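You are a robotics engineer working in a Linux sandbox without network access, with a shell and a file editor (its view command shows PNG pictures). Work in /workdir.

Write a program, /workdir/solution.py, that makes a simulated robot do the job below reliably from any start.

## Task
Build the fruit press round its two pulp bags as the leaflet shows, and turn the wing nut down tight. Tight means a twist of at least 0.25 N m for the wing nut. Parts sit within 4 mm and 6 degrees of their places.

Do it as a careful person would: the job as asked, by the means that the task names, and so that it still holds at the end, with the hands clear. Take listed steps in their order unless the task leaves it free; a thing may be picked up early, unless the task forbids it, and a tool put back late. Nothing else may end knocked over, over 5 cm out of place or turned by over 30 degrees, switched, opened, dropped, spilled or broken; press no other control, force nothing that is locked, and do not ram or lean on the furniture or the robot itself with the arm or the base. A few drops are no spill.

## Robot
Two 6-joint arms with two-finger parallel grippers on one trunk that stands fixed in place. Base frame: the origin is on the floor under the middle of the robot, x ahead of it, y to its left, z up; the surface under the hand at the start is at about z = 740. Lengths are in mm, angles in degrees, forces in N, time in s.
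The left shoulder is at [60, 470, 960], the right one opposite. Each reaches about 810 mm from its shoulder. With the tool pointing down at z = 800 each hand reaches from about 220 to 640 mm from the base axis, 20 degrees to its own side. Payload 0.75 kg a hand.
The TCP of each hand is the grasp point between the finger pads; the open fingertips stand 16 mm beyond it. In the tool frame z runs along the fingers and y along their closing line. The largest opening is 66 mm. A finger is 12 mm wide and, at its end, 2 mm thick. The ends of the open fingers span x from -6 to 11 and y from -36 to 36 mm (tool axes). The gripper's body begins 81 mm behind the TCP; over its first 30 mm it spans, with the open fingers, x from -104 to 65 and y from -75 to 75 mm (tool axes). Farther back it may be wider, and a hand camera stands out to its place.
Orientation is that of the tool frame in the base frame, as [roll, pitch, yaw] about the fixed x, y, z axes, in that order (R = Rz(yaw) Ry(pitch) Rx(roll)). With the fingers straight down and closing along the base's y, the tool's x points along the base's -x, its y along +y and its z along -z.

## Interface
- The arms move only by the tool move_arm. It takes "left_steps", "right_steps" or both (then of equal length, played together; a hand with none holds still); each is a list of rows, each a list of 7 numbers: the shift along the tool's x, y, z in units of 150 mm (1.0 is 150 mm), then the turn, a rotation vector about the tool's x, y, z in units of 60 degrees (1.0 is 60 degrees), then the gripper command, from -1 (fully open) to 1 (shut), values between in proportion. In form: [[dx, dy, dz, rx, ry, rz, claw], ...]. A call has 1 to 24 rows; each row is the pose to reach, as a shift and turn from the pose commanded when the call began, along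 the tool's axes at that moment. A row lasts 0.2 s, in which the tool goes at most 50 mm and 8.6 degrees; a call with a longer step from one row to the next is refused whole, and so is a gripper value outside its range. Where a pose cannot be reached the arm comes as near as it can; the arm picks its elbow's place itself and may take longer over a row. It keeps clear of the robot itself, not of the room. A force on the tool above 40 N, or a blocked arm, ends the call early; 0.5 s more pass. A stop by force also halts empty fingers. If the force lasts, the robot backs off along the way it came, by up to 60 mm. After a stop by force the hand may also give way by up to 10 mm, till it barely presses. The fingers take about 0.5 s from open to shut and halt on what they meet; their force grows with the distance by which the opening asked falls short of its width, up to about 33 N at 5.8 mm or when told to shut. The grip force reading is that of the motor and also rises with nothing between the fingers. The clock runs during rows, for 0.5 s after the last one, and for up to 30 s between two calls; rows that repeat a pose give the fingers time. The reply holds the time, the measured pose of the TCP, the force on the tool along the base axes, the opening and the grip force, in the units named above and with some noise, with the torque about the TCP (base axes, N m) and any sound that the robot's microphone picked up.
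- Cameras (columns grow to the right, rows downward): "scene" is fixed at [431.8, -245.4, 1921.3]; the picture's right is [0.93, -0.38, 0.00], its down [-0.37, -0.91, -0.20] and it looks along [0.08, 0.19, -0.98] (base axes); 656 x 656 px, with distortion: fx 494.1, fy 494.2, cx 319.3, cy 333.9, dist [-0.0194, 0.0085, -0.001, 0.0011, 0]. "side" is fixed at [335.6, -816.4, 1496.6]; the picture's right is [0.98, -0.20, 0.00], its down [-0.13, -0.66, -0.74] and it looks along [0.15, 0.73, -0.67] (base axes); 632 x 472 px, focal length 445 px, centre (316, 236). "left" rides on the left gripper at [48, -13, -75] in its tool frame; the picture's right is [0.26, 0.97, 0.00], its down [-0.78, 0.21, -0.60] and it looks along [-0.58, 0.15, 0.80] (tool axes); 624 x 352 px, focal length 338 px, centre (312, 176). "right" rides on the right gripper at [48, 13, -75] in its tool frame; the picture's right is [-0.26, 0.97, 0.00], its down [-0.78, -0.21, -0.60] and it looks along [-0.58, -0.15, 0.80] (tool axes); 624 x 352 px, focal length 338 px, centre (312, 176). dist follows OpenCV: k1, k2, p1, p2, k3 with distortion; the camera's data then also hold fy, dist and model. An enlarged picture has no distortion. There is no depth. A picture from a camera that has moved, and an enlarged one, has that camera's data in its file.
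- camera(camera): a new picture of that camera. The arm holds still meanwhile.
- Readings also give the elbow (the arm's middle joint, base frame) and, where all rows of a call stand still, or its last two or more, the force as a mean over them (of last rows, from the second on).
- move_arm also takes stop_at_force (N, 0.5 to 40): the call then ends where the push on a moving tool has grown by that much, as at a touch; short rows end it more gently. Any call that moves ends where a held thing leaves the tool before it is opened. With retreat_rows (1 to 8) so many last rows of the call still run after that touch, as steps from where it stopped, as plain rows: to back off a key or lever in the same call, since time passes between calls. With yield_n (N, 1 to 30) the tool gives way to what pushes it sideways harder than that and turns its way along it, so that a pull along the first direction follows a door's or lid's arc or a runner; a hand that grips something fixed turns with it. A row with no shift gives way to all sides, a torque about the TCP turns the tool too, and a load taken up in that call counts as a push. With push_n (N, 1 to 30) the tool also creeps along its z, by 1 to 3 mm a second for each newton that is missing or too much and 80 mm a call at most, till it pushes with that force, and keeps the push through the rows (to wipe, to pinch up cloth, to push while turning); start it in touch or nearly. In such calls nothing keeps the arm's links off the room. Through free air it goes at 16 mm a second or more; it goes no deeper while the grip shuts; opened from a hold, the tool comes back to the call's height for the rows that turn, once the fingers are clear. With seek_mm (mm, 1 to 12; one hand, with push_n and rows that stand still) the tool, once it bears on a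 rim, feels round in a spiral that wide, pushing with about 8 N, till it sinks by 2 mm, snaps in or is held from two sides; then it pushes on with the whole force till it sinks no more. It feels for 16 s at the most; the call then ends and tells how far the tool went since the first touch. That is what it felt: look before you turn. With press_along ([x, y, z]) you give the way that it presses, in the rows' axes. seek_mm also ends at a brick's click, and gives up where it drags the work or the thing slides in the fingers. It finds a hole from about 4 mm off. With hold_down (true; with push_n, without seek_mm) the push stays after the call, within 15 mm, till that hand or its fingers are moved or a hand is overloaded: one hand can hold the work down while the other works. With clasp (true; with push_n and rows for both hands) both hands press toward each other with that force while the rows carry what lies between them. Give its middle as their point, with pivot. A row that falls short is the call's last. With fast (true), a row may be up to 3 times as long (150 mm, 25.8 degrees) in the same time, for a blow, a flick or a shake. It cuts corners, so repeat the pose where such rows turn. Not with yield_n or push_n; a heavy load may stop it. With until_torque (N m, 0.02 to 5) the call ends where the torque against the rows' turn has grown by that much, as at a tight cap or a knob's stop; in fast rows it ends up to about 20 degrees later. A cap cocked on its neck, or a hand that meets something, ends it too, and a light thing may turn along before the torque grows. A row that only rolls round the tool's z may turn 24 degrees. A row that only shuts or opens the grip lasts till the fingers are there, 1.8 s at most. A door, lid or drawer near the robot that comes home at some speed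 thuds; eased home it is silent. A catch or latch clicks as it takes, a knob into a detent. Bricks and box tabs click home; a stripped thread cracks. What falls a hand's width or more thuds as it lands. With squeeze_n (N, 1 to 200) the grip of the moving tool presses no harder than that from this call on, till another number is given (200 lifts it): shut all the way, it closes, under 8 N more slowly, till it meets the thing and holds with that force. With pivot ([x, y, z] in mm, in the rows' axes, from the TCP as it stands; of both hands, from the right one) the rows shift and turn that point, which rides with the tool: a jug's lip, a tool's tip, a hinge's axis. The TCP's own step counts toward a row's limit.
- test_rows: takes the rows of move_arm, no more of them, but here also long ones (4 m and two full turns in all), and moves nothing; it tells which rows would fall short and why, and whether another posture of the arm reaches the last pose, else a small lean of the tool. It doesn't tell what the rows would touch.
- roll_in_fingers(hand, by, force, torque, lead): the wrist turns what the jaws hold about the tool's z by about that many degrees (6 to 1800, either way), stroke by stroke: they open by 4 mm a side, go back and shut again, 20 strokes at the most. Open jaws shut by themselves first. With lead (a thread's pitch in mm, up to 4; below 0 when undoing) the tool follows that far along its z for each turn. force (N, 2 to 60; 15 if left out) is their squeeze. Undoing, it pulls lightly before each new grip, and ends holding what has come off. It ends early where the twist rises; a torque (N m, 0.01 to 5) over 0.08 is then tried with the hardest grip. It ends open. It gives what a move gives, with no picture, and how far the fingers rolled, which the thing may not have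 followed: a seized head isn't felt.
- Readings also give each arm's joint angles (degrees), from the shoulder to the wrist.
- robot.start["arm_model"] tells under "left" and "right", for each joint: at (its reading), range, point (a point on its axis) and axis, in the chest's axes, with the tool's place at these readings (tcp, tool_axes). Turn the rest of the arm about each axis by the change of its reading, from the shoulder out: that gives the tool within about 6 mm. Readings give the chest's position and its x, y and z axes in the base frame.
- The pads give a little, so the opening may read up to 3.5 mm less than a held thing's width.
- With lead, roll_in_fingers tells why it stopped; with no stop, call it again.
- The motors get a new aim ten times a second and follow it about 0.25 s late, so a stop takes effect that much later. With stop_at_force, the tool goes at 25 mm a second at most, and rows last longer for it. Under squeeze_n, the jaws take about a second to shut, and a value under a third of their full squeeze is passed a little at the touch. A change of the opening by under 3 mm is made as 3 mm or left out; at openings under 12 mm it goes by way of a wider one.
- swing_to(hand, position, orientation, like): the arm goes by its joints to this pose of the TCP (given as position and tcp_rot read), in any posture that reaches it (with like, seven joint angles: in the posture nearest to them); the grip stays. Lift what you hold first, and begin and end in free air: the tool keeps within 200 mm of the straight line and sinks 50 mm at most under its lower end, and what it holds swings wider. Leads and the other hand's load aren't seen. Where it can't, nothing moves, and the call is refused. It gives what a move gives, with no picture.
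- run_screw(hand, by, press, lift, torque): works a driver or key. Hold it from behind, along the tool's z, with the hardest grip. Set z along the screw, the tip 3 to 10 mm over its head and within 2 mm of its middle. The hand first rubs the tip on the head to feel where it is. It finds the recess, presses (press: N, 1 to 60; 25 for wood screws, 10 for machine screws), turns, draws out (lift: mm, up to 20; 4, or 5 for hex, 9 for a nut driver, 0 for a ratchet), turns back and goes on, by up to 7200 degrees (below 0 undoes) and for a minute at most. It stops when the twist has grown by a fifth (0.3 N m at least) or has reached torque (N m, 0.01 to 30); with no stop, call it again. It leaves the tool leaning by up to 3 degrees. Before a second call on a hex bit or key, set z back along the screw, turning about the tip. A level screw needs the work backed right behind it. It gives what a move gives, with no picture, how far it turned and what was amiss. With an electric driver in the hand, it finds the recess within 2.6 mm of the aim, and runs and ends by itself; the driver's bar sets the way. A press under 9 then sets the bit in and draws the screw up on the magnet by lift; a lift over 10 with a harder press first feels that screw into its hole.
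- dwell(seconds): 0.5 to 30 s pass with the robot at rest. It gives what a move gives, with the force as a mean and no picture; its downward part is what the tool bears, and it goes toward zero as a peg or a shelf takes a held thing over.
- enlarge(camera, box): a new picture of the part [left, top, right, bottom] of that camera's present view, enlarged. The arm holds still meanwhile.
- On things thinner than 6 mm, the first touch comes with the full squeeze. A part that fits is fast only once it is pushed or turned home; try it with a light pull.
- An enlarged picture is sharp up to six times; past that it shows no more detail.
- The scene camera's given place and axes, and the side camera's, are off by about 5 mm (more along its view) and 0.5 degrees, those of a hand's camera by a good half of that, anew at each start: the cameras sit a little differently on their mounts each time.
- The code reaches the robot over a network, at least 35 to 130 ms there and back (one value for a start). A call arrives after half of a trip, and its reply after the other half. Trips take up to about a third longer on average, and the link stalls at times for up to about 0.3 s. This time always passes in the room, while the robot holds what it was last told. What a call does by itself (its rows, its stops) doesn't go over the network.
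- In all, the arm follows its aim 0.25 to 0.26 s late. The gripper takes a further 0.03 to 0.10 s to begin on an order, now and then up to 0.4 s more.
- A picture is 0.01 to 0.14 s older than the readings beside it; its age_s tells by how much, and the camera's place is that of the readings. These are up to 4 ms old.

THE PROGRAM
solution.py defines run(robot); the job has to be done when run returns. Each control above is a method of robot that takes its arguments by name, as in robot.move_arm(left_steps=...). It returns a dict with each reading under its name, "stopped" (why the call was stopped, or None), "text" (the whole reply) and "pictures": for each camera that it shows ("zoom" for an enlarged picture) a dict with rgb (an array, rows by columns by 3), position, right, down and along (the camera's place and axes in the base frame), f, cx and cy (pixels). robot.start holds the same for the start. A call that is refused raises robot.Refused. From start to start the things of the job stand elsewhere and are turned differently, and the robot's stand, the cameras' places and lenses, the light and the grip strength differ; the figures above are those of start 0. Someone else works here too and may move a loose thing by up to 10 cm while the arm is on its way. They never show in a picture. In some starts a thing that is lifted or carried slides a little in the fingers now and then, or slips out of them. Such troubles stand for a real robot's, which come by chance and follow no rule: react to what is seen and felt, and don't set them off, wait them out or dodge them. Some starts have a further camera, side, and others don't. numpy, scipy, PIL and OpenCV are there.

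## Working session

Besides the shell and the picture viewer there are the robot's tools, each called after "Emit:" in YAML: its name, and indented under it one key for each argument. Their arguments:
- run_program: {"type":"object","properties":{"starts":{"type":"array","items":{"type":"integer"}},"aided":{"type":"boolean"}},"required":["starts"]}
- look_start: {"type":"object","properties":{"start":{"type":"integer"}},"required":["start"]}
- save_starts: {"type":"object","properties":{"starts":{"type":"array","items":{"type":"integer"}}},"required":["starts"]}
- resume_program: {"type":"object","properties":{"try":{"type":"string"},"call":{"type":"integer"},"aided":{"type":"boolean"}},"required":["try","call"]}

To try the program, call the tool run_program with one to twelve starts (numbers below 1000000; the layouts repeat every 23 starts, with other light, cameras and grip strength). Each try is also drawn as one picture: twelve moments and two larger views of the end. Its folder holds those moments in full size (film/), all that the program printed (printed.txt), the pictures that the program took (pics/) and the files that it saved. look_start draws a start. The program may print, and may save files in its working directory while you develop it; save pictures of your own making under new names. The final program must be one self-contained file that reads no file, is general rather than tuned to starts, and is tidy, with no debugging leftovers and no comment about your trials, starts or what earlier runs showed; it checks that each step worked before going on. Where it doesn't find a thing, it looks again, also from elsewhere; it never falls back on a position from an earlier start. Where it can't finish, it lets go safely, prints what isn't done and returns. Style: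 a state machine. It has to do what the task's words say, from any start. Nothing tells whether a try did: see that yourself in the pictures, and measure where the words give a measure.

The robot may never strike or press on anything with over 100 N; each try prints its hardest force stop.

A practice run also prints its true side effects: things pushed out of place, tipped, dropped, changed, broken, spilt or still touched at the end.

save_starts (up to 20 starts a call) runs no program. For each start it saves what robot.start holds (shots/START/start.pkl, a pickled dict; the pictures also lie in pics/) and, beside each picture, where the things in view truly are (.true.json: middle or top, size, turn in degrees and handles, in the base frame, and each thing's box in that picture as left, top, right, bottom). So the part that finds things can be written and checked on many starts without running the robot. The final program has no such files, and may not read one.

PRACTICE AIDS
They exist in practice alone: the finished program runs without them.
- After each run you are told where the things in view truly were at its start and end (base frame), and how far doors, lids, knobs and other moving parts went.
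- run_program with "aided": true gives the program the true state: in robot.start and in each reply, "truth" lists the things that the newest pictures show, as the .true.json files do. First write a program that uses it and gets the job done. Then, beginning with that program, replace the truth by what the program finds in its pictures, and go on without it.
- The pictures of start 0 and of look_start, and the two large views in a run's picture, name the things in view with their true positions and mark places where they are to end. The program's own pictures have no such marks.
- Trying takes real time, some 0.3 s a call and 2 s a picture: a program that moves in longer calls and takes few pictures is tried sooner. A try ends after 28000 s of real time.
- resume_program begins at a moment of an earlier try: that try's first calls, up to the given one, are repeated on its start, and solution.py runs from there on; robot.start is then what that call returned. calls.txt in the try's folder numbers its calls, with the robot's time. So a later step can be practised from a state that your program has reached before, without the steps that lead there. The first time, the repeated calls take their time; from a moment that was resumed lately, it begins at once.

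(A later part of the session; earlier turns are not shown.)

Emit:
run_program:
  starts: [277,278,279,282,283,285,286,287,291,293,295,297]

```text
start 277: the program ran to its end; ended at 2306 s after 1465 calls; force stops 0; side effects: none; picture: runs/030_start277/film.png
truly, at the start (base frame, mm): spindle sleeve middle [405.0, -125.0, 792.0], turned -90.0 degrees; stave middle [633.0, 531.0, 745.0], turned -12.0 degrees; stave middle [419.0, 357.0, 812.0], turned -45.0 degrees; stave middle [637.0, 383.0, 802.0], turned 0.0 degrees; stave middle [381.0, 76.0, 757.0], turned 46.0 degrees; stave middle [490.0, 400.0, 767.0], turned -177.0 degrees; stave middle [681.0, 326.0, 757.0], turned 178.0 degrees; stave middle [679.0, 174.0, 757.0], turned -166.0 degrees; stave middle [379.0, 348.0, 757.0], turned -21.0 degrees; stave middle [585.0, 431.0, 757.0], turned 174.0 degrees; stave middle [496.0, 429.0, 757.0], turned 2.0 degrees; top hoop middle [444.0, 234.0, 761.0], turned -179.0 degrees; pulp bag middle [677.0, -175.0, 795.0], turned 139.0 degrees; half-round board middle [560.0, -165.0, 763.0], turned -90.0 degrees; press block middle [694.0, -264.0, 762.0], turned -159.0 degrees; pulp bag middle [540.0, -446.0, 760.0], turned -134.0 degrees
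truly, at the end (base frame, mm): spindle sleeve middle [570.0, 30.0, 858.0], turned 160.0 degrees; stave middle [536.0, -17.0, 852.0], turned -126.0 degrees; stave middle [625.0, 48.0, 852.0], turned -162.0 degrees; stave middle [570.0, -28.0, 852.0], turned -89.0 degrees; stave middle [604.0, 77.0, 852.0], turned 54.0 degrees; stave middle [625.0, 12.0, 852.0], turned 163.0 degrees; stave middle [774.0, 334.0, 745.0], turned -176.0 degrees; stave middle [700.0, 169.0, 751.0], turned -180.0 degrees; stave middle [604.0, -17.0, 852.0], turned 126.0 degrees; stave middle [536.0, 77.0, 852.0], turned -54.0 degrees; stave middle [570.0, 88.0, 852.0], turned -90.0 degrees; top hoop middle [444.0, 234.0, 761.0], turned -179.0 degrees; pulp bag middle [677.0, -175.0, 795.0], turned 139.0 degrees; half-round board middle [560.0, -165.0, 763.0], turned -90.0 degrees; press block middle [695.0, -264.0, 762.0], turned -159.0 degrees; pulp bag middle [540.0, -446.0, 760.0], turned -133.0 degrees
NUDGE: the stave is not where it was
PICK: the stave is not where it was
PICK: the stave is not where it was
Not done: fit the stave, fit the stave, fit the hoop, fit the bag, fit the bag, fit the board, fit the board, fit the block, fit the block, fit the plate, fit the nut, tighten the wing nut
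time 2306 calls 1461 pics 551 cpu 904

start 278: the program ran to its end; ended at 2022 s after 1618 calls; force stops 0; side effects: none; picture: runs/030_start278/film.png
truly, at the start (base frame, mm): spindle sleeve middle [355.0, -175.0, 792.0], turned -90.0 degrees; stave middle [625.0, 398.0, 757.0], turned -146.0 degrees; stave middle [507.0, 401.0, 812.0], turned -157.0 degrees; stave middle [594.0, 446.0, 752.0], turned 90.0 degrees; stave middle [508.0, 113.0, 757.0], turned 168.0 degrees; stave middle [363.0, 22.0, 757.0], turned 168.0 degrees; stave middle [718.0, 302.0, 745.0], turned -109.0 degrees; stave middle [351.0, 327.0, 757.0], turned -47.0 degrees; stave middle [694.0, 188.0, 745.0], turned 119.0 degrees; stave middle [585.0, 328.0, 801.0], turned 180.0 degrees; stave middle [430.0, 378.0, 757.0], turned -106.0 degrees; top hoop middle [387.0, 208.0, 761.0], turned -160.0 degrees; pulp bag middle [648.0, -275.0, 793.0], turned 31.0 degrees; half-round board middle [458.0, -199.0, 763.0], turned 41.0 degrees; press block middle [322.0, -213.0, 764.0], turned -173.0 degrees; pulp bag middle [335.0, -281.0, 795.0], turned 161.0 degrees
truly, at the end (base frame, mm): spindle sleeve middle [521.0, -20.0, 858.0], turned 30.0 degrees; stave middle [486.0, -67.0, 852.0], turned -126.0 degrees; stave middle [576.0, -2.0, 852.0], turned -162.0 degrees; stave middle [520.0, -78.0, 852.0], turned 90.0 degrees; stave middle [575.0, -39.0, 852.0], turned -18.0 degrees; stave middle [555.0, 27.0, 852.0], turned 54.0 degrees; stave middle [465.0, -2.0, 852.0], turned -19.0 degrees; stave middle [486.0, 27.0, 852.0], turned -54.0 degrees; stave middle [465.0, -38.0, 852.0], turned -162.0 degrees; stave middle [520.0, 38.0, 852.0], turned 90.0 degrees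; stave middle [554.0, -67.0, 852.0], turned 125.0 degrees; top hoop middle [519.0, -20.0, 905.0], turned -159.0 degrees; pulp bag middle [491.0, -20.0, 861.0], turned 91.0 degrees; half-round board middle [521.0, 11.0, 915.0], turned 1.0 degrees; press block middle [500.0, -20.0, 938.0], turned 90.0 degrees; pulp bag middle [554.0, -19.0, 861.0], turned 91.0 degrees
PICK: the sleeve does not come up: the right arm stopped: stopped in row 5 (right hand): the held thing left the tool; the commanded pose is now the measured one
HAND_OVER: the sleeve has left the left hand
PICK: the board does not come up: the right arm stopped: stopped in row 5 (right hand): the held thing left the tool; the commanded pose is now the measured one
PICK: the right hand did not get hold of the board
PICK: the block is not where it was
The press is built and the wing nut is tight.
time 2022 calls 1615 pics 631 cpu 242

start 279: the program ran to its end; ended at 1756 s after 1354 calls; force stops 0; side effects: none; picture: runs/030_start279/film.png
truly, at the start (base frame, mm): spindle sleeve middle [355.0, -75.0, 792.0], turned -90.0 degrees; stave middle [685.0, 263.0, 751.0], turned -180.0 degrees; stave middle [559.0, 264.0, 781.0], turned 145.0 degrees; stave middle [600.0, 472.0, 757.0], turned 176.0 degrees; stave middle [332.0, 161.0, 757.0], turned -23.0 degrees; stave middle [427.0, 433.0, 757.0], turned 169.0 degrees; stave middle [535.0, 592.0, 745.0], turned 10.0 degrees; stave middle [462.0, 538.0, 753.0], turned 90.0 degrees; stave middle [690.0, 329.0, 751.0], turned 0.0 degrees; stave middle [523.0, 464.0, 812.0], turned -55.0 degrees; stave middle [334.0, 99.0, 757.0], turned -27.0 degrees; top hoop middle [347.0, 305.0, 761.0], turned -31.0 degrees; pulp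 bag middle [647.0, -117.0, 793.0], turned 167.0 degrees; half-round board middle [497.0, -101.0, 763.0], turned 103.0 degrees; press block middle [645.0, -240.0, 762.0], turned 8.0 degrees; pulp bag middle [554.0, -287.0, 795.0], turned -91.0 degrees
truly, at the end (base frame, mm): spindle sleeve middle [519.0, 80.0, 858.0], turned 105.0 degrees; stave middle [465.0, 62.0, 852.0], turned -161.0 degrees; stave middle [575.0, 98.0, 852.0], turned 18.0 degrees; stave middle [520.0, 22.0, 852.0], turned 90.0 degrees; stave middle [486.0, 33.0, 852.0], turned -126.0 degrees; stave middle [520.0, 138.0, 852.0], turned -90.0 degrees; stave middle [486.0, 127.0, 852.0], turned 126.0 degrees; stave middle [554.0, 127.0, 852.0], turned 54.0 degrees; stave middle [554.0, 33.0, 852.0], turned 126.0 degrees; stave middle [575.0, 62.0, 852.0], turned -18.0 degrees; stave middle [465.0, 98.0, 852.0], turned -18.0 degrees; top hoop middle [521.0, 79.0, 905.0], turned -39.0 degrees; pulp bag middle [490.0, 80.0, 861.0], turned -90.0 degrees; half-round board middle [522.0, 108.0, 915.0], turned 178.0 degrees; press block middle [542.0, 79.0, 938.0], turned 87.0 degrees; pulp bag middle [553.0, 79.0, 861.0], turned -92.0 degrees
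The press is built and the wing nut is tight.
time 1756 calls 1353 pics 507 cpu 150

start 282: the program ran to its end; ended at 1891 s after 1459 calls; force stops 0; side effects: none; picture: runs/030_start282/film.png
truly, at the start (base frame, mm): spindle sleeve middle [355.0, -175.0, 792.0], turned -90.0 degrees; stave middle [397.0, 127.0, 812.0], turned -51.0 degrees; stave middle [455.0, 110.0, 757.0], turned 170.0 degrees; stave middle [516.0, 403.0, 757.0], turned -109.0 degrees; stave middle [496.0, 233.0, 812.0], turned 24.0 degrees; stave middle [340.0, 22.0, 757.0], turned 37.0 degrees; stave middle [626.0, 111.0, 812.0], turned 85.0 degrees; stave middle [513.0, 180.0, 812.0], turned 90.0 degrees; stave middle [315.0, 106.0, 757.0], turned -14.0 degrees; stave middle [454.0, 379.0, 757.0], turned -130.0 degrees; stave middle [714.0, 390.0, 745.0], turned -47.0 degrees; top hoop middle [395.0, 230.0, 761.0], turned -90.0 degrees; pulp bag middle [595.0, -215.0, 795.0], turned -90.0 degrees; half-round board middle [510.0, -215.0, 763.0], turned -90.0 degrees; press block middle [367.0, -235.0, 764.0], turned -11.0 degrees; pulp bag middle [607.0, -378.0, 795.0], turned 48.0 degrees
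truly, at the end (base frame, mm): spindle sleeve middle [520.0, -21.0, 858.0], turned -9.0 degrees; stave middle [575.0, -38.0, 852.0], turned -18.0 degrees; stave middle [486.0, -67.0, 852.0], turned -126.0 degrees; stave middle [520.0, -78.0, 852.0], turned -90.0 degrees; stave middle [520.0, 38.0, 852.0], turned -90.0 degrees; stave middle [554.0, 27.0, 852.0], turned 54.0 degrees; stave middle [575.0, -2.0, 852.0], turned 18.0 degrees; stave middle [465.0, -38.0, 852.0], turned -162.0 degrees; stave middle [554.0, -67.0, 852.0], turned -54.0 degrees; stave middle [486.0, 27.0, 852.0], turned -54.0 degrees; stave middle [465.0, -2.0, 852.0], turned 162.0 degrees; top hoop middle [519.0, -20.0, 905.0], turned 66.0 degrees; pulp bag middle [551.0, -22.0, 861.0], turned -91.0 degrees; half-round board middle [520.0, 10.0, 915.0], turned -180.0 degrees; press block middle [541.0, -20.0, 938.0], turned -91.0 degrees; pulp bag middle [489.0, -20.0, 861.0], turned 90.0 degrees
PICK: the stave does not come up: the left arm stopped: stopped in row 5 (left hand): the held thing left the tool; the commanded pose is now the measured one
PICK: the stave is not where it was
PICK: the stave is not where it was
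PICK: the stave is not where it was
The press is built and the wing nut is tight.
time 1891 calls 1459 pics 561 cpu 242

start 283: the program ran to its end; ended at 1882 s after 1383 calls; force stops 0; side effects: none; picture: runs/030_start283/film.png
truly, at the start (base frame, mm): spindle sleeve middle [355.0, -175.0, 792.0], turned -90.0 degrees; stave middle [619.0, 362.0, 764.0], turned 87.0 degrees; stave middle [525.0, 284.0, 812.0], turned -90.0 degrees; stave middle [489.0, 110.0, 757.0], turned 173.0 degrees; stave middle [459.0, 398.0, 757.0], turned -103.0 degrees; stave middle [356.0, 64.0, 757.0], turned 173.0 degrees; stave middle [598.0, 118.0, 757.0], turned 179.0 degrees; stave middle [389.0, 113.0, 757.0], turned 173.0 degrees; stave middle [700.0, 326.0, 745.0], turned -37.0 degrees; stave middle [654.0, 421.0, 754.0], turned 0.0 degrees; stave middle [639.0, 259.0, 756.0], turned 0.0 degrees; top hoop middle [393.0, 258.0, 761.0], turned 72.0 degrees; pulp bag middle [619.0, -228.0, 795.0], turned -160.0 degrees; half-round board middle [497.0, -230.0, 763.0], turned -119.0 degrees; press block middle [430.0, -215.0, 764.0], turned -90.0 degrees; pulp bag middle [695.0, -369.0, 760.0], turned 105.0 degrees
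truly, at the end (base frame, mm): spindle sleeve middle [519.0, -20.0, 858.0], turned 65.0 degrees; stave middle [575.0, -38.0, 852.0], turned -18.0 degrees; stave middle [575.0, -2.0, 852.0], turned -162.0 degrees; stave middle [520.0, -77.0, 852.0], turned -90.0 degrees; stave middle [520.0, 39.0, 852.0], turned -90.0 degrees; stave middle [554.0, 28.0, 852.0], turned 54.0 degrees; stave middle [486.0, 27.0, 852.0], turned -54.0 degrees; stave middle [465.0, -37.0, 852.0], turned 18.0 degrees; stave middle [465.0, -1.0, 852.0], turned -18.0 degrees; stave middle [554.0, -67.0, 852.0], turned -54.0 degrees; stave middle [486.0, -67.0, 852.0], turned -126.0 degrees; top hoop middle [518.0, -20.0, 906.0], turned -47.0 degrees; pulp bag middle [549.0, -18.0, 861.0], turned -89.0 degrees; half-round board middle [518.0, -50.0, 915.0], turned -180.0 degrees; press block middle [541.0, -20.0, 938.0], turned -91.0 degrees; pulp bag middle [490.0, -21.0, 861.0], turned 86.0 degrees
PICK: the stave is not where it was
The press is built and the wing nut is tight.
time 1882 calls 1383 pics 538 cpu 223

start 285: the program ran to its end; ended at 2423 s after 1791 calls; force stops 0; side effects: none; picture: runs/030_start285/film.png
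truly, at the start (base frame, mm): spindle sleeve middle [355.0, -175.0, 792.0], turned -90.0 degrees; stave middle [598.0, 493.0, 745.0], turned -173.0 degrees; stave middle [398.0, 447.0, 745.0], turned 78.0 degrees; stave middle [435.0, 197.0, 776.0], turned 141.0 degrees; stave middle [538.0, 396.0, 812.0], turned 147.0 degrees; stave middle [357.0, 86.0, 757.0], turned 171.0 degrees; stave middle [638.0, 386.0, 756.0], turned -180.0 degrees; stave middle [485.0, 364.0, 757.0], turned -144.0 degrees; stave middle [521.0, 116.0, 757.0], turned 171.0 degrees; stave middle [565.0, 326.0, 812.0], turned 0.0 degrees; stave middle [408.0, 357.0, 757.0], turned 175.0 degrees; top hoop middle [395.0, 230.0, 761.0], turned -90.0 degrees; pulp bag middle [672.0, -156.0, 763.0], turned -32.0 degrees; half-round board middle [510.0, -215.0, 763.0], turned -90.0 degrees; press block middle [570.0, -286.0, 764.0], turned 100.0 degrees; pulp bag middle [604.0, -439.0, 795.0], turned 96.0 degrees
truly, at the end (base frame, mm): spindle sleeve middle [516.0, -21.0, 858.0], turned 93.0 degrees; stave middle [460.0, -3.0, 852.0], turned -19.0 degrees; stave middle [460.0, -39.0, 852.0], turned 17.0 degrees; stave middle [514.0, -79.0, 852.0], turned -91.0 degrees; stave middle [570.0, -4.0, 852.0], turned 17.0 degrees; stave middle [482.0, 26.0, 852.0], turned -55.0 degrees; stave middle [480.0, -68.0, 852.0], turned -126.0 degrees; stave middle [516.0, 36.0, 852.0], turned -91.0 degrees; stave middle [569.0, -40.0, 852.0], turned -19.0 degrees; stave middle [550.0, 25.0, 852.0], turned 53.0 degrees; stave middle [548.0, -69.0, 852.0], turned 125.0 degrees; top hoop middle [514.0, -19.0, 905.0], turned 175.0 degrees; pulp bag middle [487.0, -22.0, 861.0], turned -87.0 degrees; half-round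 board middle [516.0, 8.0, 915.0], turned 178.0 degrees; press block middle [537.0, -22.0, 938.0], turned 87.0 degrees; pulp bag middle [547.0, -21.0, 861.0], turned -91.0 degrees
PUT: the stave does not go into its place
PUT: a pose is out of the right arm's reach
PICK: the board is not where it was
PICK: the board is not where it was
PICK: the block is not where it was
HAND_OVER: the block has moved in the hand
HAND_OVER: the block has moved in the hand
HAND_OVER: the block has moved in the hand
PICK: the block is not where it was
NUDGE: the block is not where it was
The press is built and the wing nut is tight.
time 2423 calls 1787 pics 696 cpu 396

start 286: the program ran to its end; ended at 2280 s after 1766 calls; force stops 0; side effects: none; picture: runs/030_start286/film.png
truly, at the start (base frame, mm): spindle sleeve middle [355.0, -175.0, 792.0], turned -90.0 degrees; stave middle [410.0, 370.0, 757.0], turned -150.0 degrees; stave middle [378.0, 114.0, 757.0], turned 174.0 degrees; stave middle [332.0, 9.0, 757.0], turned -10.0 degrees; stave middle [480.0, 233.0, 812.0], turned -29.0 degrees; stave middle [487.0, 122.0, 757.0], turned 174.0 degrees; stave middle [528.0, 471.0, 745.0], turned 4.0 degrees; stave middle [683.0, 153.0, 752.0], turned 180.0 degrees; stave middle [709.0, 341.0, 745.0], turned -61.0 degrees; stave middle [643.0, 418.0, 752.0], turned -108.0 degrees; stave middle [483.0, 332.0, 757.0], turned 174.0 degrees; top hoop middle [350.0, 227.0, 761.0], turned 13.0 degrees; pulp bag middle [583.0, -280.0, 795.0], turned 82.0 degrees; half-round board middle [510.0, -215.0, 763.0], turned -90.0 degrees; press block middle [438.0, -232.0, 764.0], turned 104.0 degrees; pulp bag middle [553.0, -513.0, 760.0], turned 176.0 degrees
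truly, at the end (base frame, mm): spindle sleeve middle [521.0, -20.0, 858.0], turned -18.0 degrees; stave middle [486.0, 28.0, 852.0], turned -54.0 degrees; stave middle [554.0, -66.0, 852.0], turned -54.0 degrees; stave middle [555.0, 28.0, 852.0], turned -126.0 degrees; stave middle [576.0, -2.0, 852.0], turned -162.0 degrees; stave middle [575.0, -38.0, 852.0], turned -18.0 degrees; stave middle [520.0, -77.0, 852.0], turned 90.0 degrees; stave middle [486.0, -67.0, 852.0], turned -126.0 degrees; stave middle [465.0, -1.0, 852.0], turned -18.0 degrees; stave middle [465.0, -37.0, 852.0], turned -162.0 degrees; stave middle [520.0, 39.0, 852.0], turned -90.0 degrees; top hoop middle [521.0, -20.0, 905.0], turned -70.0 degrees; pulp bag middle [552.0, -18.0, 861.0], turned 90.0 degrees; half-round board middle [520.0, 12.0, 915.0], turned -1.0 degrees; press block middle [501.0, -18.0, 938.0], turned 89.0 degrees; pulp bag middle [488.0, -19.0, 861.0], turned -86.0 degrees
HAND_OVER: the right arm stopped: stopped in row 3 (left hand): the held thing left the tool; the commanded pose is now the measured one
PUT: the left arm stopped: stopped in row 4 (left hand): the held thing left the tool; the commanded pose is now the measured one
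CHOOSE: no plate is in view
The press is built and the wing nut is tight.
time 2280 calls 1763 pics 658 cpu 236

start 287: the program ran to its end; ended at 1663 s after 1233 calls; force stops 0; side effects: none; picture: runs/030_start287/film.png
truly, at the start (base frame, mm): spindle sleeve middle [355.0, -175.0, 792.0], turned -90.0 degrees; stave middle [611.0, 269.0, 812.0], turned -81.0 degrees; stave middle [369.0, 340.0, 757.0], turned 171.0 degrees; stave middle [359.0, -17.0, 757.0], turned 167.0 degrees; stave middle [420.0, 118.0, 757.0], turned 171.0 degrees; stave middle [521.0, 356.0, 812.0], turned 19.0 degrees; stave middle [432.0, 345.0, 812.0], turned 114.0 degrees; stave middle [658.0, 330.0, 765.0], turned -180.0 degrees; stave middle [558.0, 356.0, 767.0], turned 180.0 degrees; stave middle [627.0, 384.0, 759.0], turned -180.0 degrees; stave middle [486.0, 405.0, 757.0], turned -100.0 degrees; top hoop middle [395.0, 230.0, 761.0], turned -90.0 degrees; pulp bag middle [553.0, -204.0, 795.0], turned 122.0 degrees; half-round board middle [516.0, -463.0, 760.0], turned -8.0 degrees; press block middle [408.0, -177.0, 764.0], turned -66.0 degrees; pulp bag middle [587.0, -352.0, 795.0], turned -87.0 degrees
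truly, at the end (base frame, mm): spindle sleeve middle [520.0, -20.0, 858.0], turned 162.0 degrees; stave middle [554.0, 27.0, 852.0], turned -127.0 degrees; stave middle [465.0, -2.0, 852.0], turned -18.0 degrees; stave middle [465.0, -38.0, 852.0], turned 17.0 degrees; stave middle [485.0, -67.0, 852.0], turned 54.0 degrees; stave middle [575.0, -38.0, 852.0], turned 162.0 degrees; stave middle [575.0, -2.0, 852.0], turned 18.0 degrees; stave middle [520.0, -78.0, 852.0], turned 90.0 degrees; stave middle [520.0, 38.0, 852.0], turned 90.0 degrees; stave middle [486.0, 27.0, 852.0], turned -54.0 degrees; stave middle [554.0, -67.0, 852.0], turned 126.0 degrees; top hoop middle [520.0, -19.0, 905.0], turned 104.0 degrees; pulp bag middle [550.0, -23.0, 861.0], turned 90.0 degrees; half-round board middle [521.0, 11.0, 915.0], turned -1.0 degrees; press block middle [499.0, -18.0, 938.0], turned -91.0 degrees; pulp bag middle [488.0, -19.0, 861.0], turned 90.0 degrees
The press is built and the wing nut is tight.
time 1663 calls 1231 pics 480 cpu 171

start 291: the program ran to its end; ended at 1914 s after 1435 calls; force stops 0; side effects: none; picture: runs/030_start291/film.png
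truly, at the start (base frame, mm): spindle sleeve middle [355.0, -175.0, 792.0], turned -90.0 degrees; stave middle [530.0, 332.0, 781.0], turned -78.0 degrees; stave middle [456.0, 430.0, 759.0], turned 143.0 degrees; stave middle [705.0, 341.0, 745.0], turned -136.0 degrees; stave middle [540.0, 111.0, 757.0], turned 172.0 degrees; stave middle [482.0, 208.0, 767.0], turned -13.0 degrees; stave middle [476.0, 230.0, 757.0], turned 165.0 degrees; stave middle [651.0, 160.0, 751.0], turned 177.0 degrees; stave middle [450.0, 340.0, 757.0], turned -42.0 degrees; stave middle [512.0, 492.0, 745.0], turned 171.0 degrees; stave middle [622.0, 213.0, 812.0], turned -56.0 degrees; top hoop middle [344.0, 222.0, 761.0], turned -105.0 degrees; pulp bag middle [446.0, -257.0, 795.0], turned 102.0 degrees; half-round board middle [510.0, -215.0, 763.0], turned -90.0 degrees; press block middle [337.0, -122.0, 764.0], turned 26.0 degrees; pulp bag middle [634.0, -380.0, 795.0], turned -112.0 degrees
truly, at the end (base frame, mm): spindle sleeve middle [521.0, -20.0, 858.0], turned 1.0 degrees; stave middle [576.0, -38.0, 852.0], turned 162.0 degrees; stave middle [554.0, 27.0, 852.0], turned 54.0 degrees; stave middle [520.0, -77.0, 852.0], turned 90.0 degrees; stave middle [465.0, -2.0, 852.0], turned -18.0 degrees; stave middle [487.0, 27.0, 852.0], turned 126.0 degrees; stave middle [487.0, -67.0, 852.0], turned 54.0 degrees; stave middle [465.0, -38.0, 852.0], turned -162.0 degrees; stave middle [555.0, -67.0, 852.0], turned -54.0 degrees; stave middle [521.0, 38.0, 852.0], turned 90.0 degrees; stave middle [576.0, -2.0, 852.0], turned -162.0 degrees; top hoop middle [521.0, -21.0, 905.0], turned 122.0 degrees; pulp bag middle [492.0, -20.0, 861.0], turned 89.0 degrees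; half-round board middle [522.0, -50.0, 915.0], turned 180.0 degrees; press block middle [500.0, -20.0, 938.0], turned -91.0 degrees; pulp bag middle [551.0, -19.0, 861.0], turned -89.0 degrees
HAND_OVER: the sleeve has left the left hand
PUT: the stave does not go into its place
PICK: the stave lies otherwise than it seemed
The press is built and the wing nut is tight.
time 1914 calls 1431 pics 550 cpu 254

start 293: the program ran to its end; ended at 2464 s after 1495 calls; force stops 0; side effects: none; picture: runs/030_start293/film.png
truly, at the start (base frame, mm): spindle sleeve middle [355.0, -175.0, 792.0], turned -90.0 degrees; stave middle [545.0, 312.0, 812.0], turned -104.0 degrees; stave middle [348.0, 58.0, 757.0], turned 171.0 degrees; stave middle [530.0, 247.0, 781.0], turned -56.0 degrees; stave middle [400.0, 177.0, 776.0], turned -86.0 degrees; stave middle [641.0, 206.0, 754.0], turned -180.0 degrees; stave middle [476.0, 120.0, 757.0], turned 171.0 degrees; stave middle [620.0, 420.0, 755.0], turned -90.0 degrees; stave middle [455.0, 331.0, 757.0], turned 171.0 degrees; stave middle [336.0, 106.0, 757.0], turned 133.0 degrees; stave middle [644.0, 368.0, 800.0], turned -5.0 degrees; top hoop middle [395.0, 230.0, 761.0], turned -90.0 degrees; pulp bag middle [647.0, -193.0, 793.0], turned 11.0 degrees; half-round board middle [518.0, -248.0, 763.0], turned 84.0 degrees; press block middle [340.0, -107.0, 764.0], turned -52.0 degrees; pulp bag middle [620.0, -342.0, 795.0], turned 175.0 degrees
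truly, at the end (base frame, mm): spindle sleeve middle [520.0, -20.0, 858.0], turned 130.0 degrees; stave middle [575.0, -2.0, 852.0], turned -162.0 degrees; stave middle [554.0, 27.0, 852.0], turned -126.0 degrees; stave middle [554.0, -67.0, 852.0], turned 126.0 degrees; stave middle [575.0, -38.0, 852.0], turned -18.0 degrees; stave middle [685.0, 309.0, 745.0], turned 19.0 degrees; stave middle [465.0, -2.0, 852.0], turned -18.0 degrees; stave middle [520.0, -78.0, 852.0], turned -90.0 degrees; stave middle [486.0, 27.0, 852.0], turned -54.0 degrees; stave middle [520.0, 38.0, 852.0], turned -90.0 degrees; stave middle [486.0, -67.0, 852.0], turned 54.0 degrees; top hoop middle [392.0, 233.0, 761.0], turned -91.0 degrees; pulp bag middle [647.0, -193.0, 793.0], turned 11.0 degrees; half-round board middle [518.0, -248.0, 763.0], turned 84.0 degrees; press block middle [340.0, -107.0, 764.0], turned -52.0 degrees; pulp bag middle [620.0, -342.0, 795.0], turned 175.0 degrees
PICK: the stave does not come up: the right arm stopped: stopped in row 7 (right hand): the held thing left the tool; the commanded pose is now the measured one
Not done: fit the stave, fit the hoop, fit the bag, fit the bag, fit the board, fit the board, fit the block, fit the block, fit the plate, fit the nut, tighten the wing nut
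time 2464 calls 1493 pics 567 cpu 1598

start 295: the program ran to its end; ended at 2067 s after 1578 calls; force stops 0; side effects: none; picture: runs/030_start295/film.png
truly, at the start (base frame, mm): spindle sleeve middle [355.0, -175.0, 792.0], turned -90.0 degrees; stave middle [521.0, 419.0, 800.0], turned 95.0 degrees; stave middle [494.0, 390.0, 757.0], turned -115.0 degrees; stave middle [456.0, 113.0, 757.0], turned 170.0 degrees; stave middle [575.0, 258.0, 812.0], turned -64.0 degrees; stave middle [377.0, 349.0, 757.0], turned 170.0 degrees; stave middle [476.0, 344.0, 812.0], turned 154.0 degrees; stave middle [619.0, 385.0, 757.0], turned -171.0 degrees; stave middle [313.0, 112.0, 757.0], turned 6.0 degrees; stave middle [520.0, 169.0, 813.0], turned 0.0 degrees; stave middle [484.0, 192.0, 812.0], turned -71.0 degrees; top hoop middle [365.0, 234.0, 761.0], turned -104.0 degrees; pulp bag middle [624.0, -233.0, 795.0], turned -42.0 degrees; half-round board middle [495.0, -282.0, 763.0], turned 101.0 degrees; press block middle [315.0, 18.0, 764.0], turned 97.0 degrees; pulp bag middle [689.0, -359.0, 766.0], turned 125.0 degrees
truly, at the end (base frame, mm): stave middle [520.0, 38.0, 852.0], turned 90.0 degrees; stave middle [465.0, -2.0, 852.0], turned -18.0 degrees; stave middle [486.0, -66.0, 852.0], turned -126.0 degrees; stave middle [574.0, -37.0, 852.0], turned 162.0 degrees; stave middle [486.0, 27.0, 852.0], turned -54.0 degrees; stave middle [553.0, 27.0, 852.0], turned 54.0 degrees; stave middle [554.0, -67.0, 852.0], turned -54.0 degrees; stave middle [520.0, -78.0, 852.0], turned -90.0 degrees; stave middle [465.0, -37.0, 852.0], turned -162.0 degrees; stave middle [575.0, -2.0, 852.0], turned -162.0 degrees; top hoop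 middle [518.0, -21.0, 906.0], turned 30.0 degrees; pulp bag middle [550.0, -21.0, 861.0], turned 88.0 degrees; half-round board middle [520.0, 9.0, 915.0], turned -2.0 degrees; press block middle [540.0, -19.0, 938.0], turned 89.0 degrees; pulp bag middle [490.0, -19.0, 861.0], turned -91.0 degrees; half-round board middle [518.0, -50.0, 915.0], turned 179.0 degrees
PUT: the left arm has run into something
CHOOSE: no stave is in view
PICK: the board is not where it was
The press is built and the wing nut is tight.
time 2067 calls 1574 pics 569 cpu 226

start 297: the program ran to its end; ended at 1864 s after 1374 calls; force stops 0; side effects: none; picture: runs/030_start297/film.png
truly, at the start (base frame, mm): spindle sleeve middle [355.0, -75.0, 792.0], turned -90.0 degrees; stave middle [429.0, 218.0, 757.0], turned 170.0 degrees; stave middle [720.0, 425.0, 745.0], turned -71.0 degrees; stave middle [362.0, 201.0, 757.0], turned 170.0 degrees; stave middle [327.0, 63.0, 757.0], turned 8.0 degrees; stave middle [551.0, 554.0, 752.0], turned -90.0 degrees; stave middle [729.0, 288.0, 745.0], turned -46.0 degrees; stave middle [657.0, 469.0, 756.0], turned 0.0 degrees; stave middle [600.0, 525.0, 754.0], turned -90.0 degrees; stave middle [483.0, 238.0, 757.0], turned 170.0 degrees; stave middle [467.0, 491.0, 757.0], turned -95.0 degrees; top hoop middle [384.0, 366.0, 761.0], turned -120.0 degrees; pulp bag middle [626.0, -125.0, 795.0], turned -63.0 degrees; half-round board middle [492.0, -116.0, 763.0], turned -179.0 degrees; press block middle [339.0, -19.0, 764.0], turned -33.0 degrees; pulp bag middle [628.0, -268.0, 795.0], turned -75.0 degrees
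truly, at the end (base frame, mm): spindle sleeve middle [521.0, 80.0, 858.0], turned 77.0 degrees; stave middle [486.0, 33.0, 852.0], turned -126.0 degrees; stave middle [465.0, 62.0, 852.0], turned 18.0 degrees; stave middle [520.0, 138.0, 852.0], turned -90.0 degrees; stave middle [555.0, 127.0, 852.0], turned 54.0 degrees; stave middle [554.0, 33.0, 852.0], turned -53.0 degrees; stave middle [465.0, 98.0, 852.0], turned 161.0 degrees; stave middle [486.0, 127.0, 852.0], turned 126.0 degrees; stave middle [520.0, 22.0, 852.0], turned -90.0 degrees; stave middle [575.0, 62.0, 852.0], turned -18.0 degrees; stave middle [575.0, 98.0, 852.0], turned 18.0 degrees; top hoop middle [520.0, 80.0, 905.0], turned 177.0 degrees; pulp bag middle [490.0, 80.0, 861.0], turned -92.0 degrees; half-round board middle [522.0, 109.0, 915.0], turned -1.0 degrees; press block middle [542.0, 80.0, 938.0], turned -91.0 degrees; pulp bag middle [551.0, 81.0, 861.0], turned 89.0 degrees
PUT: the stave has moved in the hand
The press is built and the wing nut is tight.
time 1864 calls 1373 pics 524 cpu 189
```

```bash
cd /workdir && cat st lg; W=200 ./st 30 277 | tail -90
```

```text
#!/bin/bash
# st run start [from to]: states and troubles only
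./lg $1 $2 ${3:-0} ${4:-99999} | grep -E "^[0-9]+s c[0-9]+ (PICK|NUDGE|ADJUST|EXAMINE|HAND_OVER|PUT|LAY_DOWN|PRINT|SURVEY|STOPPED|REFUSED|CRANK |TWIST )" | sed -E 's/ (stave|bag|hoop|board|block|plate|nut|sleeve) (take|put|pass take|nudge)//; s/ way\[[^]]*\]//; s/ in\[\[.*score/ score/; s/; the commanded.*//; s/move_arm stopped in //' | cut -c1-${W:-150}
#!/bin/bash
# lg run start from to : compact log
awk -v a=${3:-0} -v b=${4:-99999} '{c=substr($2,2)+0; if(c>=a&&c<=b) print}' /workdir/runs/$(printf %03d $1)_start$2/log.txt | sed -E 's/ u[0-9]+ +/ /; s/\[ +/[/g; s/ +/ /g; s/\. / /g; s/\.\]/]/g; s/, /,/g' | cut -c1-${W:-230}
6s c3 SURVEY sleeve 
74s c58 PICK sleeve[-165 -155 792] right w19 pad[0 0 31] dir[-0.0,0.0,-1.0] q[46 36 81 -1 64 -71] then left score 9.1 skew 0
118s c70 HAND_OVER sleeve[-140 -12 920] left w19 pad[0 0 -31] dir[-0.1,-0.94,-0.34] q[32 42 81 84 58 -12] then None score 1.9 skew 0
139s c87 PUT [0 0 858] drop 3 q[47 29 87 34 -32 -27] score 1.3
179s c120 PICK stave[-151 327 811] left w10 pad[0 0 42] dir[0.65,0.68,-0.34] q[49 29 123 103 -76 -25] then None score 17.0 skew 0
195s c131 PUT [55 18 852] drop 2 q[26 51 58 80 42 -94] score 4.8
218s c156 PICK stave[-80 371 766] left w30 pad[0 -0 55] dir[0.05,0.19,-0.98] q[23 34 100 -16 48 -71] then None score 10.9 skew 0
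233s c167 PUT [55 -18 852] drop 16 q[48 51 64 66 -33 -56] score -2.5
244s c171 REFUSED swing_to it found no way there; nothing moved
268s c196 PICK stave[-189 46 757] right w30 pad[3 -0 53] dir[0.12,0.12,-0.99] q[62 54 59 -5 59 14] then left score 10.6 skew 0
294s c212 HAND_OVER stave[-185 58 920] left w10 pad[0 0 -25] dir[0.18,-0.97,-0.13] q[28 25 123 118 63 -65] then None score 4.9 skew 0
312s c229 PUT [34 47 852] drop 2 q[37 44 58 -3 38 6] score 4.7
342s c258 PICK stave[-191 319 757] left w30 pad[0 0 -52] dir[-0.32,0.37,-0.87] q[27 33 112 -13 63 3] then right score 12.2 skew 0
355s c269 HAND_OVER stave[-140 -12 920] right w10 pad[0 0 42] dir[-0.25,0.86,-0.44] q[37 38 85 75 61 133] then None score 4.8 skew 0
376s c286 PUT [34 -47 852] drop 2 q[42 49 79 8 -37 -6] score 4.7
385s c288 REFUSED swing_to it found no way there; nothing moved
410s c314 PICK stave[-74 400 756] left w30 pad[2 0 -54] dir[-0.02,-0.75,-0.67] q[-20 48 88 45 73 -135] then None score 13.8 skew 0
427s c326 PUT [0 58 852] drop 12 q[26 49 46 -143 -71 -69] score 1.4
431s c327 REFUSED swing_to it found no way there; nothing moved
460s c354 PICK stave[68 354 802] left w30 pad[0 0 25] dir[0.49,0.06,-0.87] q[12 40 81 -20 31 -157] then right score 12.0 skew 0
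477s c367 HAND_OVER stave[-185 58 920] right w10 pad[0 0 0] dir[0.09,1.0,-0.01] q[49 45 91 132 57 79] then None score 4.9 skew 0
511s c391 PUT [0 -58 852] drop 2 q[53 51 58 121 -47 84] score 4.7
544s c422 PICK stave[15 402 757] left w30 pad[3 -0 -0] dir[-0.01,0.0,-1.0] q[5 50 68 -1 62 -1] then None score 12.7 skew 0
560s c434 PUT [-34 47 852] drop 2 q[32 44 103 -29 -60 18] score 0.0
587s c463 PICK stave[64 502 745] left w30 pad[3 -0 26] dir[0.11,0.33,-0.94] q[5 55 64 -25 58 -84] then right score 7.1 skew 0
604s c476 HAND_OVER stave[-185 -82 1000] right w30 pad[-2 -0 -54] dir[0.07,0.99,0.07] q[29 17 122 117 74 12] then None score 1.4 skew 0
613s c478 REFUSED swing_to it found no way there; nothing moved
636s c499 PUT [-34 -47 852] drop 12 q[41 37 66 14 40 159] score 2.6
660s c525 NUDGE side stave[111 296 757] left tip[115 224 757] dir[0.53,-0.12,-0.84] stroke[33 89 0] to[115 376 757] score 2.5
698s c544 SURVEY stave 
722s c569 NUDGE top stave[123 340 753] left tip[130 337 763] dir[0.48,-0.27,-0.84] stroke[0 125 0] to[123 465 752] score -6.0
773s c587 SURVEY stave 
801s c613 NUDGE top stave[123 340 753] left tip[129 390 763] dir[0.37,-0.06,-0.93] stroke[0 125 0] to[123 465 752] score -15.6
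851s c630 SURVEY stave 
878s c656 NUDGE top stave[123 342 754] left tip[131 292 763] dir[0.48,-0.26,-0.84] stroke[0 125 0] to[123 468 752] score -25.0
914s c661 PRINT NUDGE: the stave is not where it was
916s c662 SURVEY stave 
939s c687 NUDGE side stave[109 144 757] left tip[70 117 757] dir[0.49,-0.24,-0.84] stroke[19 4 0] to[126 152 754] score -22.0
973s c701 SURVEY stave 
1002s c727 NUDGE top stave[128 141 752] left tip[134 192 762] dir[0.49,-0.23,-0.84] stroke[29 90 0] to[158 232 745] score -22.2
1053s c744 SURVEY stave 
1082s c770 NUDGE top stave[129 141 751] left tip[134 192 762] dir[0.49,-0.23,-0.84] stroke[29 90 0] to[158 232 745] score -32.1
1131s c785 SURVEY stave 
1163s c811 PICK stave[119 184 817] left w30 pad[-2 0 54] dir[0.71,0.02,-0.7] q[29 47 63 -40 35 55] then None score 12.6 skew 0
1177s c817 PRINT PICK: the stave is not where it was
1178s c818 SURVEY stave 
1206s c844 NUDGE top stave[129 141 751] left tip[134 192 762] dir[0.49,-0.23,-0.84] stroke[29 90 0] to[158 232 745] score -42.1
1254s c860 SURVEY stave 
1284s c886 NUDGE top stave[129 141 751] left tip[135 192 762] dir[0.49,-0.23,-0.84] stroke[29 90 0] to[159 232 745] score -52.2
1330s c902 SURVEY stave 
1361s c928 SURVEY stave 
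1432s c983 NUDGE top stave[130 141 751] left tip[135 192 762] dir[0.49,-0.23,-0.84] stroke[29 90 0] to[159 232 745] score -62.2
1480s c998 SURVEY stave 
1511s c1024 NUDGE top stave[129 141 751] left tip[135 192 762] dir[0.49,-0.23,-0.84] stroke[29 90 0] to[159 232 745] score -72.3
1561s c1040 SURVEY stave 
1592s c1066 NUDGE top stave[129 141 752] left tip[135 192 762] dir[0.49,-0.23,-0.84] stroke[29 90 0] to[159 231 745] score -82.2
1639s c1080 SURVEY stave 
1668s c1106 NUDGE top stave[130 140 751] left tip[134 191 762] dir[0.49,-0.23,-0.84] stroke[0 125 0] to[130 265 745] score -94.4
1713s c1119 SURVEY stave 
1743s c1145 SURVEY stave 
1811s c1200 NUDGE top stave[130 139 751] left tip[135 189 761] dir[0.54,-0.05,-0.84] stroke[0 125 0] to[130 264 745] score -103.9
1855s c1211 SURVEY stave 
1886s c1237 NUDGE top stave[130 138 750] left tip[134 188 762] dir[0.49,-0.23,-0.84] stroke[0 125 0] to[130 263 745] score -112.9
1933s c1251 SURVEY stave 
1964s c1277 PICK stave[124 139 758] left w10 pad[0 11 -43] dir[0.38,-0.42,-0.82] q[18 64 46 24 42 -60] then right score 9.5 skew 26
1992s c1283 PRINT PICK: the stave is not where it was
1994s c1284 SURVEY stave 
2022s c1310 NUDGE top stave[130 139 750] left tip[134 190 762] dir[0.49,-0.23,-0.84] stroke[0 125 0] to[130 264 745] score -124.0
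2069s c1325 SURVEY stave 
2101s c1351 SURVEY stave 
2177s c1406 NUDGE top stave[130 139 750] left tip[134 190 762] dir[0.49,-0.23,-0.84] stroke[0 125 0] to[130 264 745] score -134.0
2224s c1420 SURVEY stave 
2255s c1446 NUDGE top stave[130 139 750] left tip[134 190 762] dir[0.49,-0.23,-0.84] stroke[0 125 0] to[130 264 745] score -143.8
2306s c1461 PRINT Not done: fit the stave,fit the stave,fit the hoop,fit the bag,fit the bag,fit the board,fit the board,fit the block,fit the block,fit the plate,fit the nut,tighten the wing nut
```

```bash
cd /workdir && W=200 ./st 30 293 | tail -70
```

```text
254s c173 PICK stave[-121 197 776] left w30 pad[0 -0 52] dir[0.12,-0.74,-0.67] q[32 32 114 -90 -35 51] then right score 12.4 skew 0
271s c185 HAND_OVER stave[-185 27 920] right w10 pad[0 -0 -52] dir[0.13,0.93,-0.34] q[43 24 109 114 41 119] then None score 5.0 skew 0
294s c203 PUT [55 -18 852] drop 2 q[28 45 79 112 45 53] score 4.8
330s c239 PICK stave[-173 78 757] right w30 pad[3 -0 53] dir[0.04,0.17,-0.98] q[60 47 74 4 49 -4] then left score 10.4 skew 0
358s c251 STOPPED row 7 (right hand): the held thing left the tool
359s c252 PRINT PICK: the stave does not come up: the right arm stopped: stopped in row 7 (right hand): the held thing left the tool
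361s c253 SURVEY stave 
397s c279 PICK stave[-177 67 757] right w30 pad[3 -0 51] dir[-0.09,-0.15,-0.98] q[61 61 46 1 83 -1] then left score 9.2 skew 0
417s c291 HAND_OVER stave[-185 97 920] left w10 pad[0 0 -52] dir[-0.46,-0.69,-0.55] q[34 21 110 60 69 134] then None score 4.7 skew 0
439s c308 PUT [34 47 852] drop 2 q[46 41 93 10 -45 -7] score 4.7
444s c309 REFUSED swing_to it found no way there; nothing moved
472s c335 PICK stave[10 267 782] left w30 pad[0 -0 25] dir[0.46,0.21,-0.86] q[40 37 97 -46 41 -84] then right score 12.0 skew 0
492s c348 HAND_OVER stave[-185 27 1000] right w10 pad[0 -0 -52] dir[-0.5,0.86,-0.12] q[33 40 72 85 85 -29] then None score 4.7 skew 0
519s c367 PUT [34 -47 852] drop 2 q[40 33 72 -5 34 11] score 4.8
550s c396 PICK stave[-184 126 757] left w30 pad[3 0 -52] dir[0.03,-0.01,-1.0] q[49 34 100 -3 44 -64] then None score 12.7 skew 0
570s c409 PUT [0 58 852] drop 2 q[26 51 74 102 70 55] score 0.2
603s c438 PICK stave[101 440 756] left w30 pad[0 0 -42] dir[0.14,0.15,-0.98] q[5 55 61 -13 57 81] then right score 11.6 skew 0
621s c450 HAND_OVER stave[-185 97 920] right w10 pad[0 -0 -52] dir[-0.3,0.89,-0.33] q[41 37 82 83 62 -61] then None score 4.9 skew 0
643s c467 PUT [0 -58 852] drop 2 q[45 45 43 -13 77 47] score 4.4
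670s c492 PICK stave[-65 352 757] left w30 pad[3 0 -52] dir[-0.0,-0.0,-1.0] q[17 25 117 -2 38 154] then None score 13.0 skew 0
690s c505 PUT [-34 47 852] drop 2 q[45 35 107 -11 -53 7] score 1.2
693s c506 REFUSED swing_to it found no way there; nothing moved
718s c532 PICK stave[125 389 800] left w30 pad[0 0 25] dir[0.98,-0.18,0.02] q[10 51 107 -4 -69 2] then right score 11.0 skew 0
734s c543 HAND_OVER stave[-140 97 1000] right w10 pad[0 0 -25] dir[0.09,0.64,-0.77] q[53 28 69 25 50 -21] then None score 4.4 skew 0
759s c561 PUT [-34 -47 852] drop 2 q[59 58 36 -48 93 -80] score 0.2
794s c591 NUDGE side stave[-44 140 757] left tip[-17 144 758] dir[0.35,0.13,-0.93] stroke[-117 -45 -0] to[-159 101 757] score 8.9
846s c613 SURVEY stave 
882s c641 PICK stave[-162 98 757] left w30 pad[3 -0 -0] dir[0.0,0.0,-1.0] q[54 43 80 -2 56 -14] then None score 12.9 skew 0
900s c654 PUT [-55 18 852] drop 2 q[64 47 93 51 -63 -29] score 1.5
928s c680 NUDGE top stave[121 226 754] left tip[129 277 763] dir[0.37,-0.03,-0.93] stroke[20 62 0] to[141 288 745] score -4.1
986s c698 SURVEY stave 
1010s c723 NUDGE top stave[123 232 753] left tip[130 230 763] dir[0.39,-0.38,-0.84] stroke[20 62 0] to[143 294 745] score -12.8
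1059s c737 SURVEY stave 
1092s c763 NUDGE top stave[123 232 753] left tip[130 230 763] dir[0.39,-0.38,-0.84] stroke[20 62 0] to[143 294 745] score -22.7
1141s c777 SURVEY stave 
1164s c802 NUDGE top stave[121 233 754] left tip[129 284 763] dir[0.37,-0.03,-0.93] stroke[20 62 0] to[141 295 745] score -32.1
1213s c816 SURVEY stave 
1237s c841 NUDGE top stave[121 239 753] left tip[129 237 763] dir[0.54,-0.03,-0.84] stroke[20 0 0] to[141 239 745] score -26.3
1286s c856 SURVEY stave 
1318s c882 NUDGE top stave[121 238 754] left tip[129 289 763] dir[0.37,-0.02,-0.93] stroke[20 62 0] to[141 300 745] score -45.1
1367s c897 SURVEY stave 
1391s c922 NUDGE top stave[122 242 754] left tip[129 240 763] dir[0.54,-0.03,-0.84] stroke[20 0 0] to[142 242 745] score -39.9
1439s c935 SURVEY stave 
1463s c960 NUDGE top stave[122 241 753] left tip[130 292 763] dir[0.37,-0.02,-0.93] stroke[20 62 0] to[142 303 745] score -56.4
1512s c974 SURVEY stave 
1536s c999 NUDGE top stave[123 248 753] left tip[130 299 763] dir[0.37,-0.02,-0.93] stroke[20 62 0] to[143 310 745] score -52.9
1586s c1014 SURVEY stave 
1611s c1039 NUDGE top stave[122 253 753] left tip[130 304 763] dir[0.35,-0.14,-0.93] stroke[20 0 0] to[142 253 745] score -45.7
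1658s c1052 SURVEY stave 
1683s c1077 NUDGE top stave[123 253 753] left tip[130 251 763] dir[0.4,-0.37,-0.84] stroke[20 0 0] to[143 253 745] score -55.5
1731s c1090 SURVEY stave 
1755s c1115 NUDGE top stave[123 253 753] left tip[130 304 763] dir[0.37,-0.01,-0.93] stroke[20 62 0] to[143 315 745] score -65.2
1804s c1129 SURVEY stave 
1830s c1154 NUDGE top stave[123 259 752] left tip[131 309 763] dir[0.37,-0.01,-0.93] stroke[20 62 0] to[144 320 745] score -62.2
1878s c1168 SURVEY stave 
1904s c1193 NUDGE top stave[124 263 752] left tip[131 314 763] dir[0.35,-0.14,-0.93] stroke[20 0 0] to[144 263 745] score -56.7
1952s c1206 SURVEY stave 
1977s c1231 NUDGE top stave[125 263 753] left tip[132 313 763] dir[0.37,-0.01,-0.93] stroke[19 6 0] to[144 269 745] score -66.3
2022s c1242 SURVEY stave 
2047s c1267 NUDGE top stave[125 266 753] left tip[132 317 763] dir[0.37,-0.01,-0.93] stroke[12 38 0] to[138 304 745] score -67.7
2095s c1280 SURVEY stave 
2119s c1305 NUDGE top stave[125 267 753] left tip[132 318 763] dir[0.37,-0.01,-0.93] stroke[12 38 0] to[138 305 745] score -75.1
2166s c1318 SURVEY stave 
2191s c1343 NUDGE top stave[126 268 753] left tip[132 319 763] dir[0.37,-0.01,-0.93] stroke[19 6 0] to[145 274 745] score -77.9
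2237s c1355 SURVEY stave 
2262s c1380 NUDGE side stave[127 269 752] left tip[126 341 753] dir[0.06,-0.37,-0.93] stroke[-18 -63 -0] to[124 208 754] score -11.0
2317s c1396 SURVEY stave 
2348s c1422 SURVEY stave 
2427s c1477 NUDGE side stave[133 239 745] left tip[136 167 746] dir[0.5,-0.21,-0.84] stroke[25 92 0] to[136 324 753] score 3.4
2464s c1493 PRINT Not done: fit the stave,fit the hoop,fit the bag,fit the bag,fit the board,fit the board,fit the block,fit the block,fit the plate,fit the nut,tighten the wing nut
```

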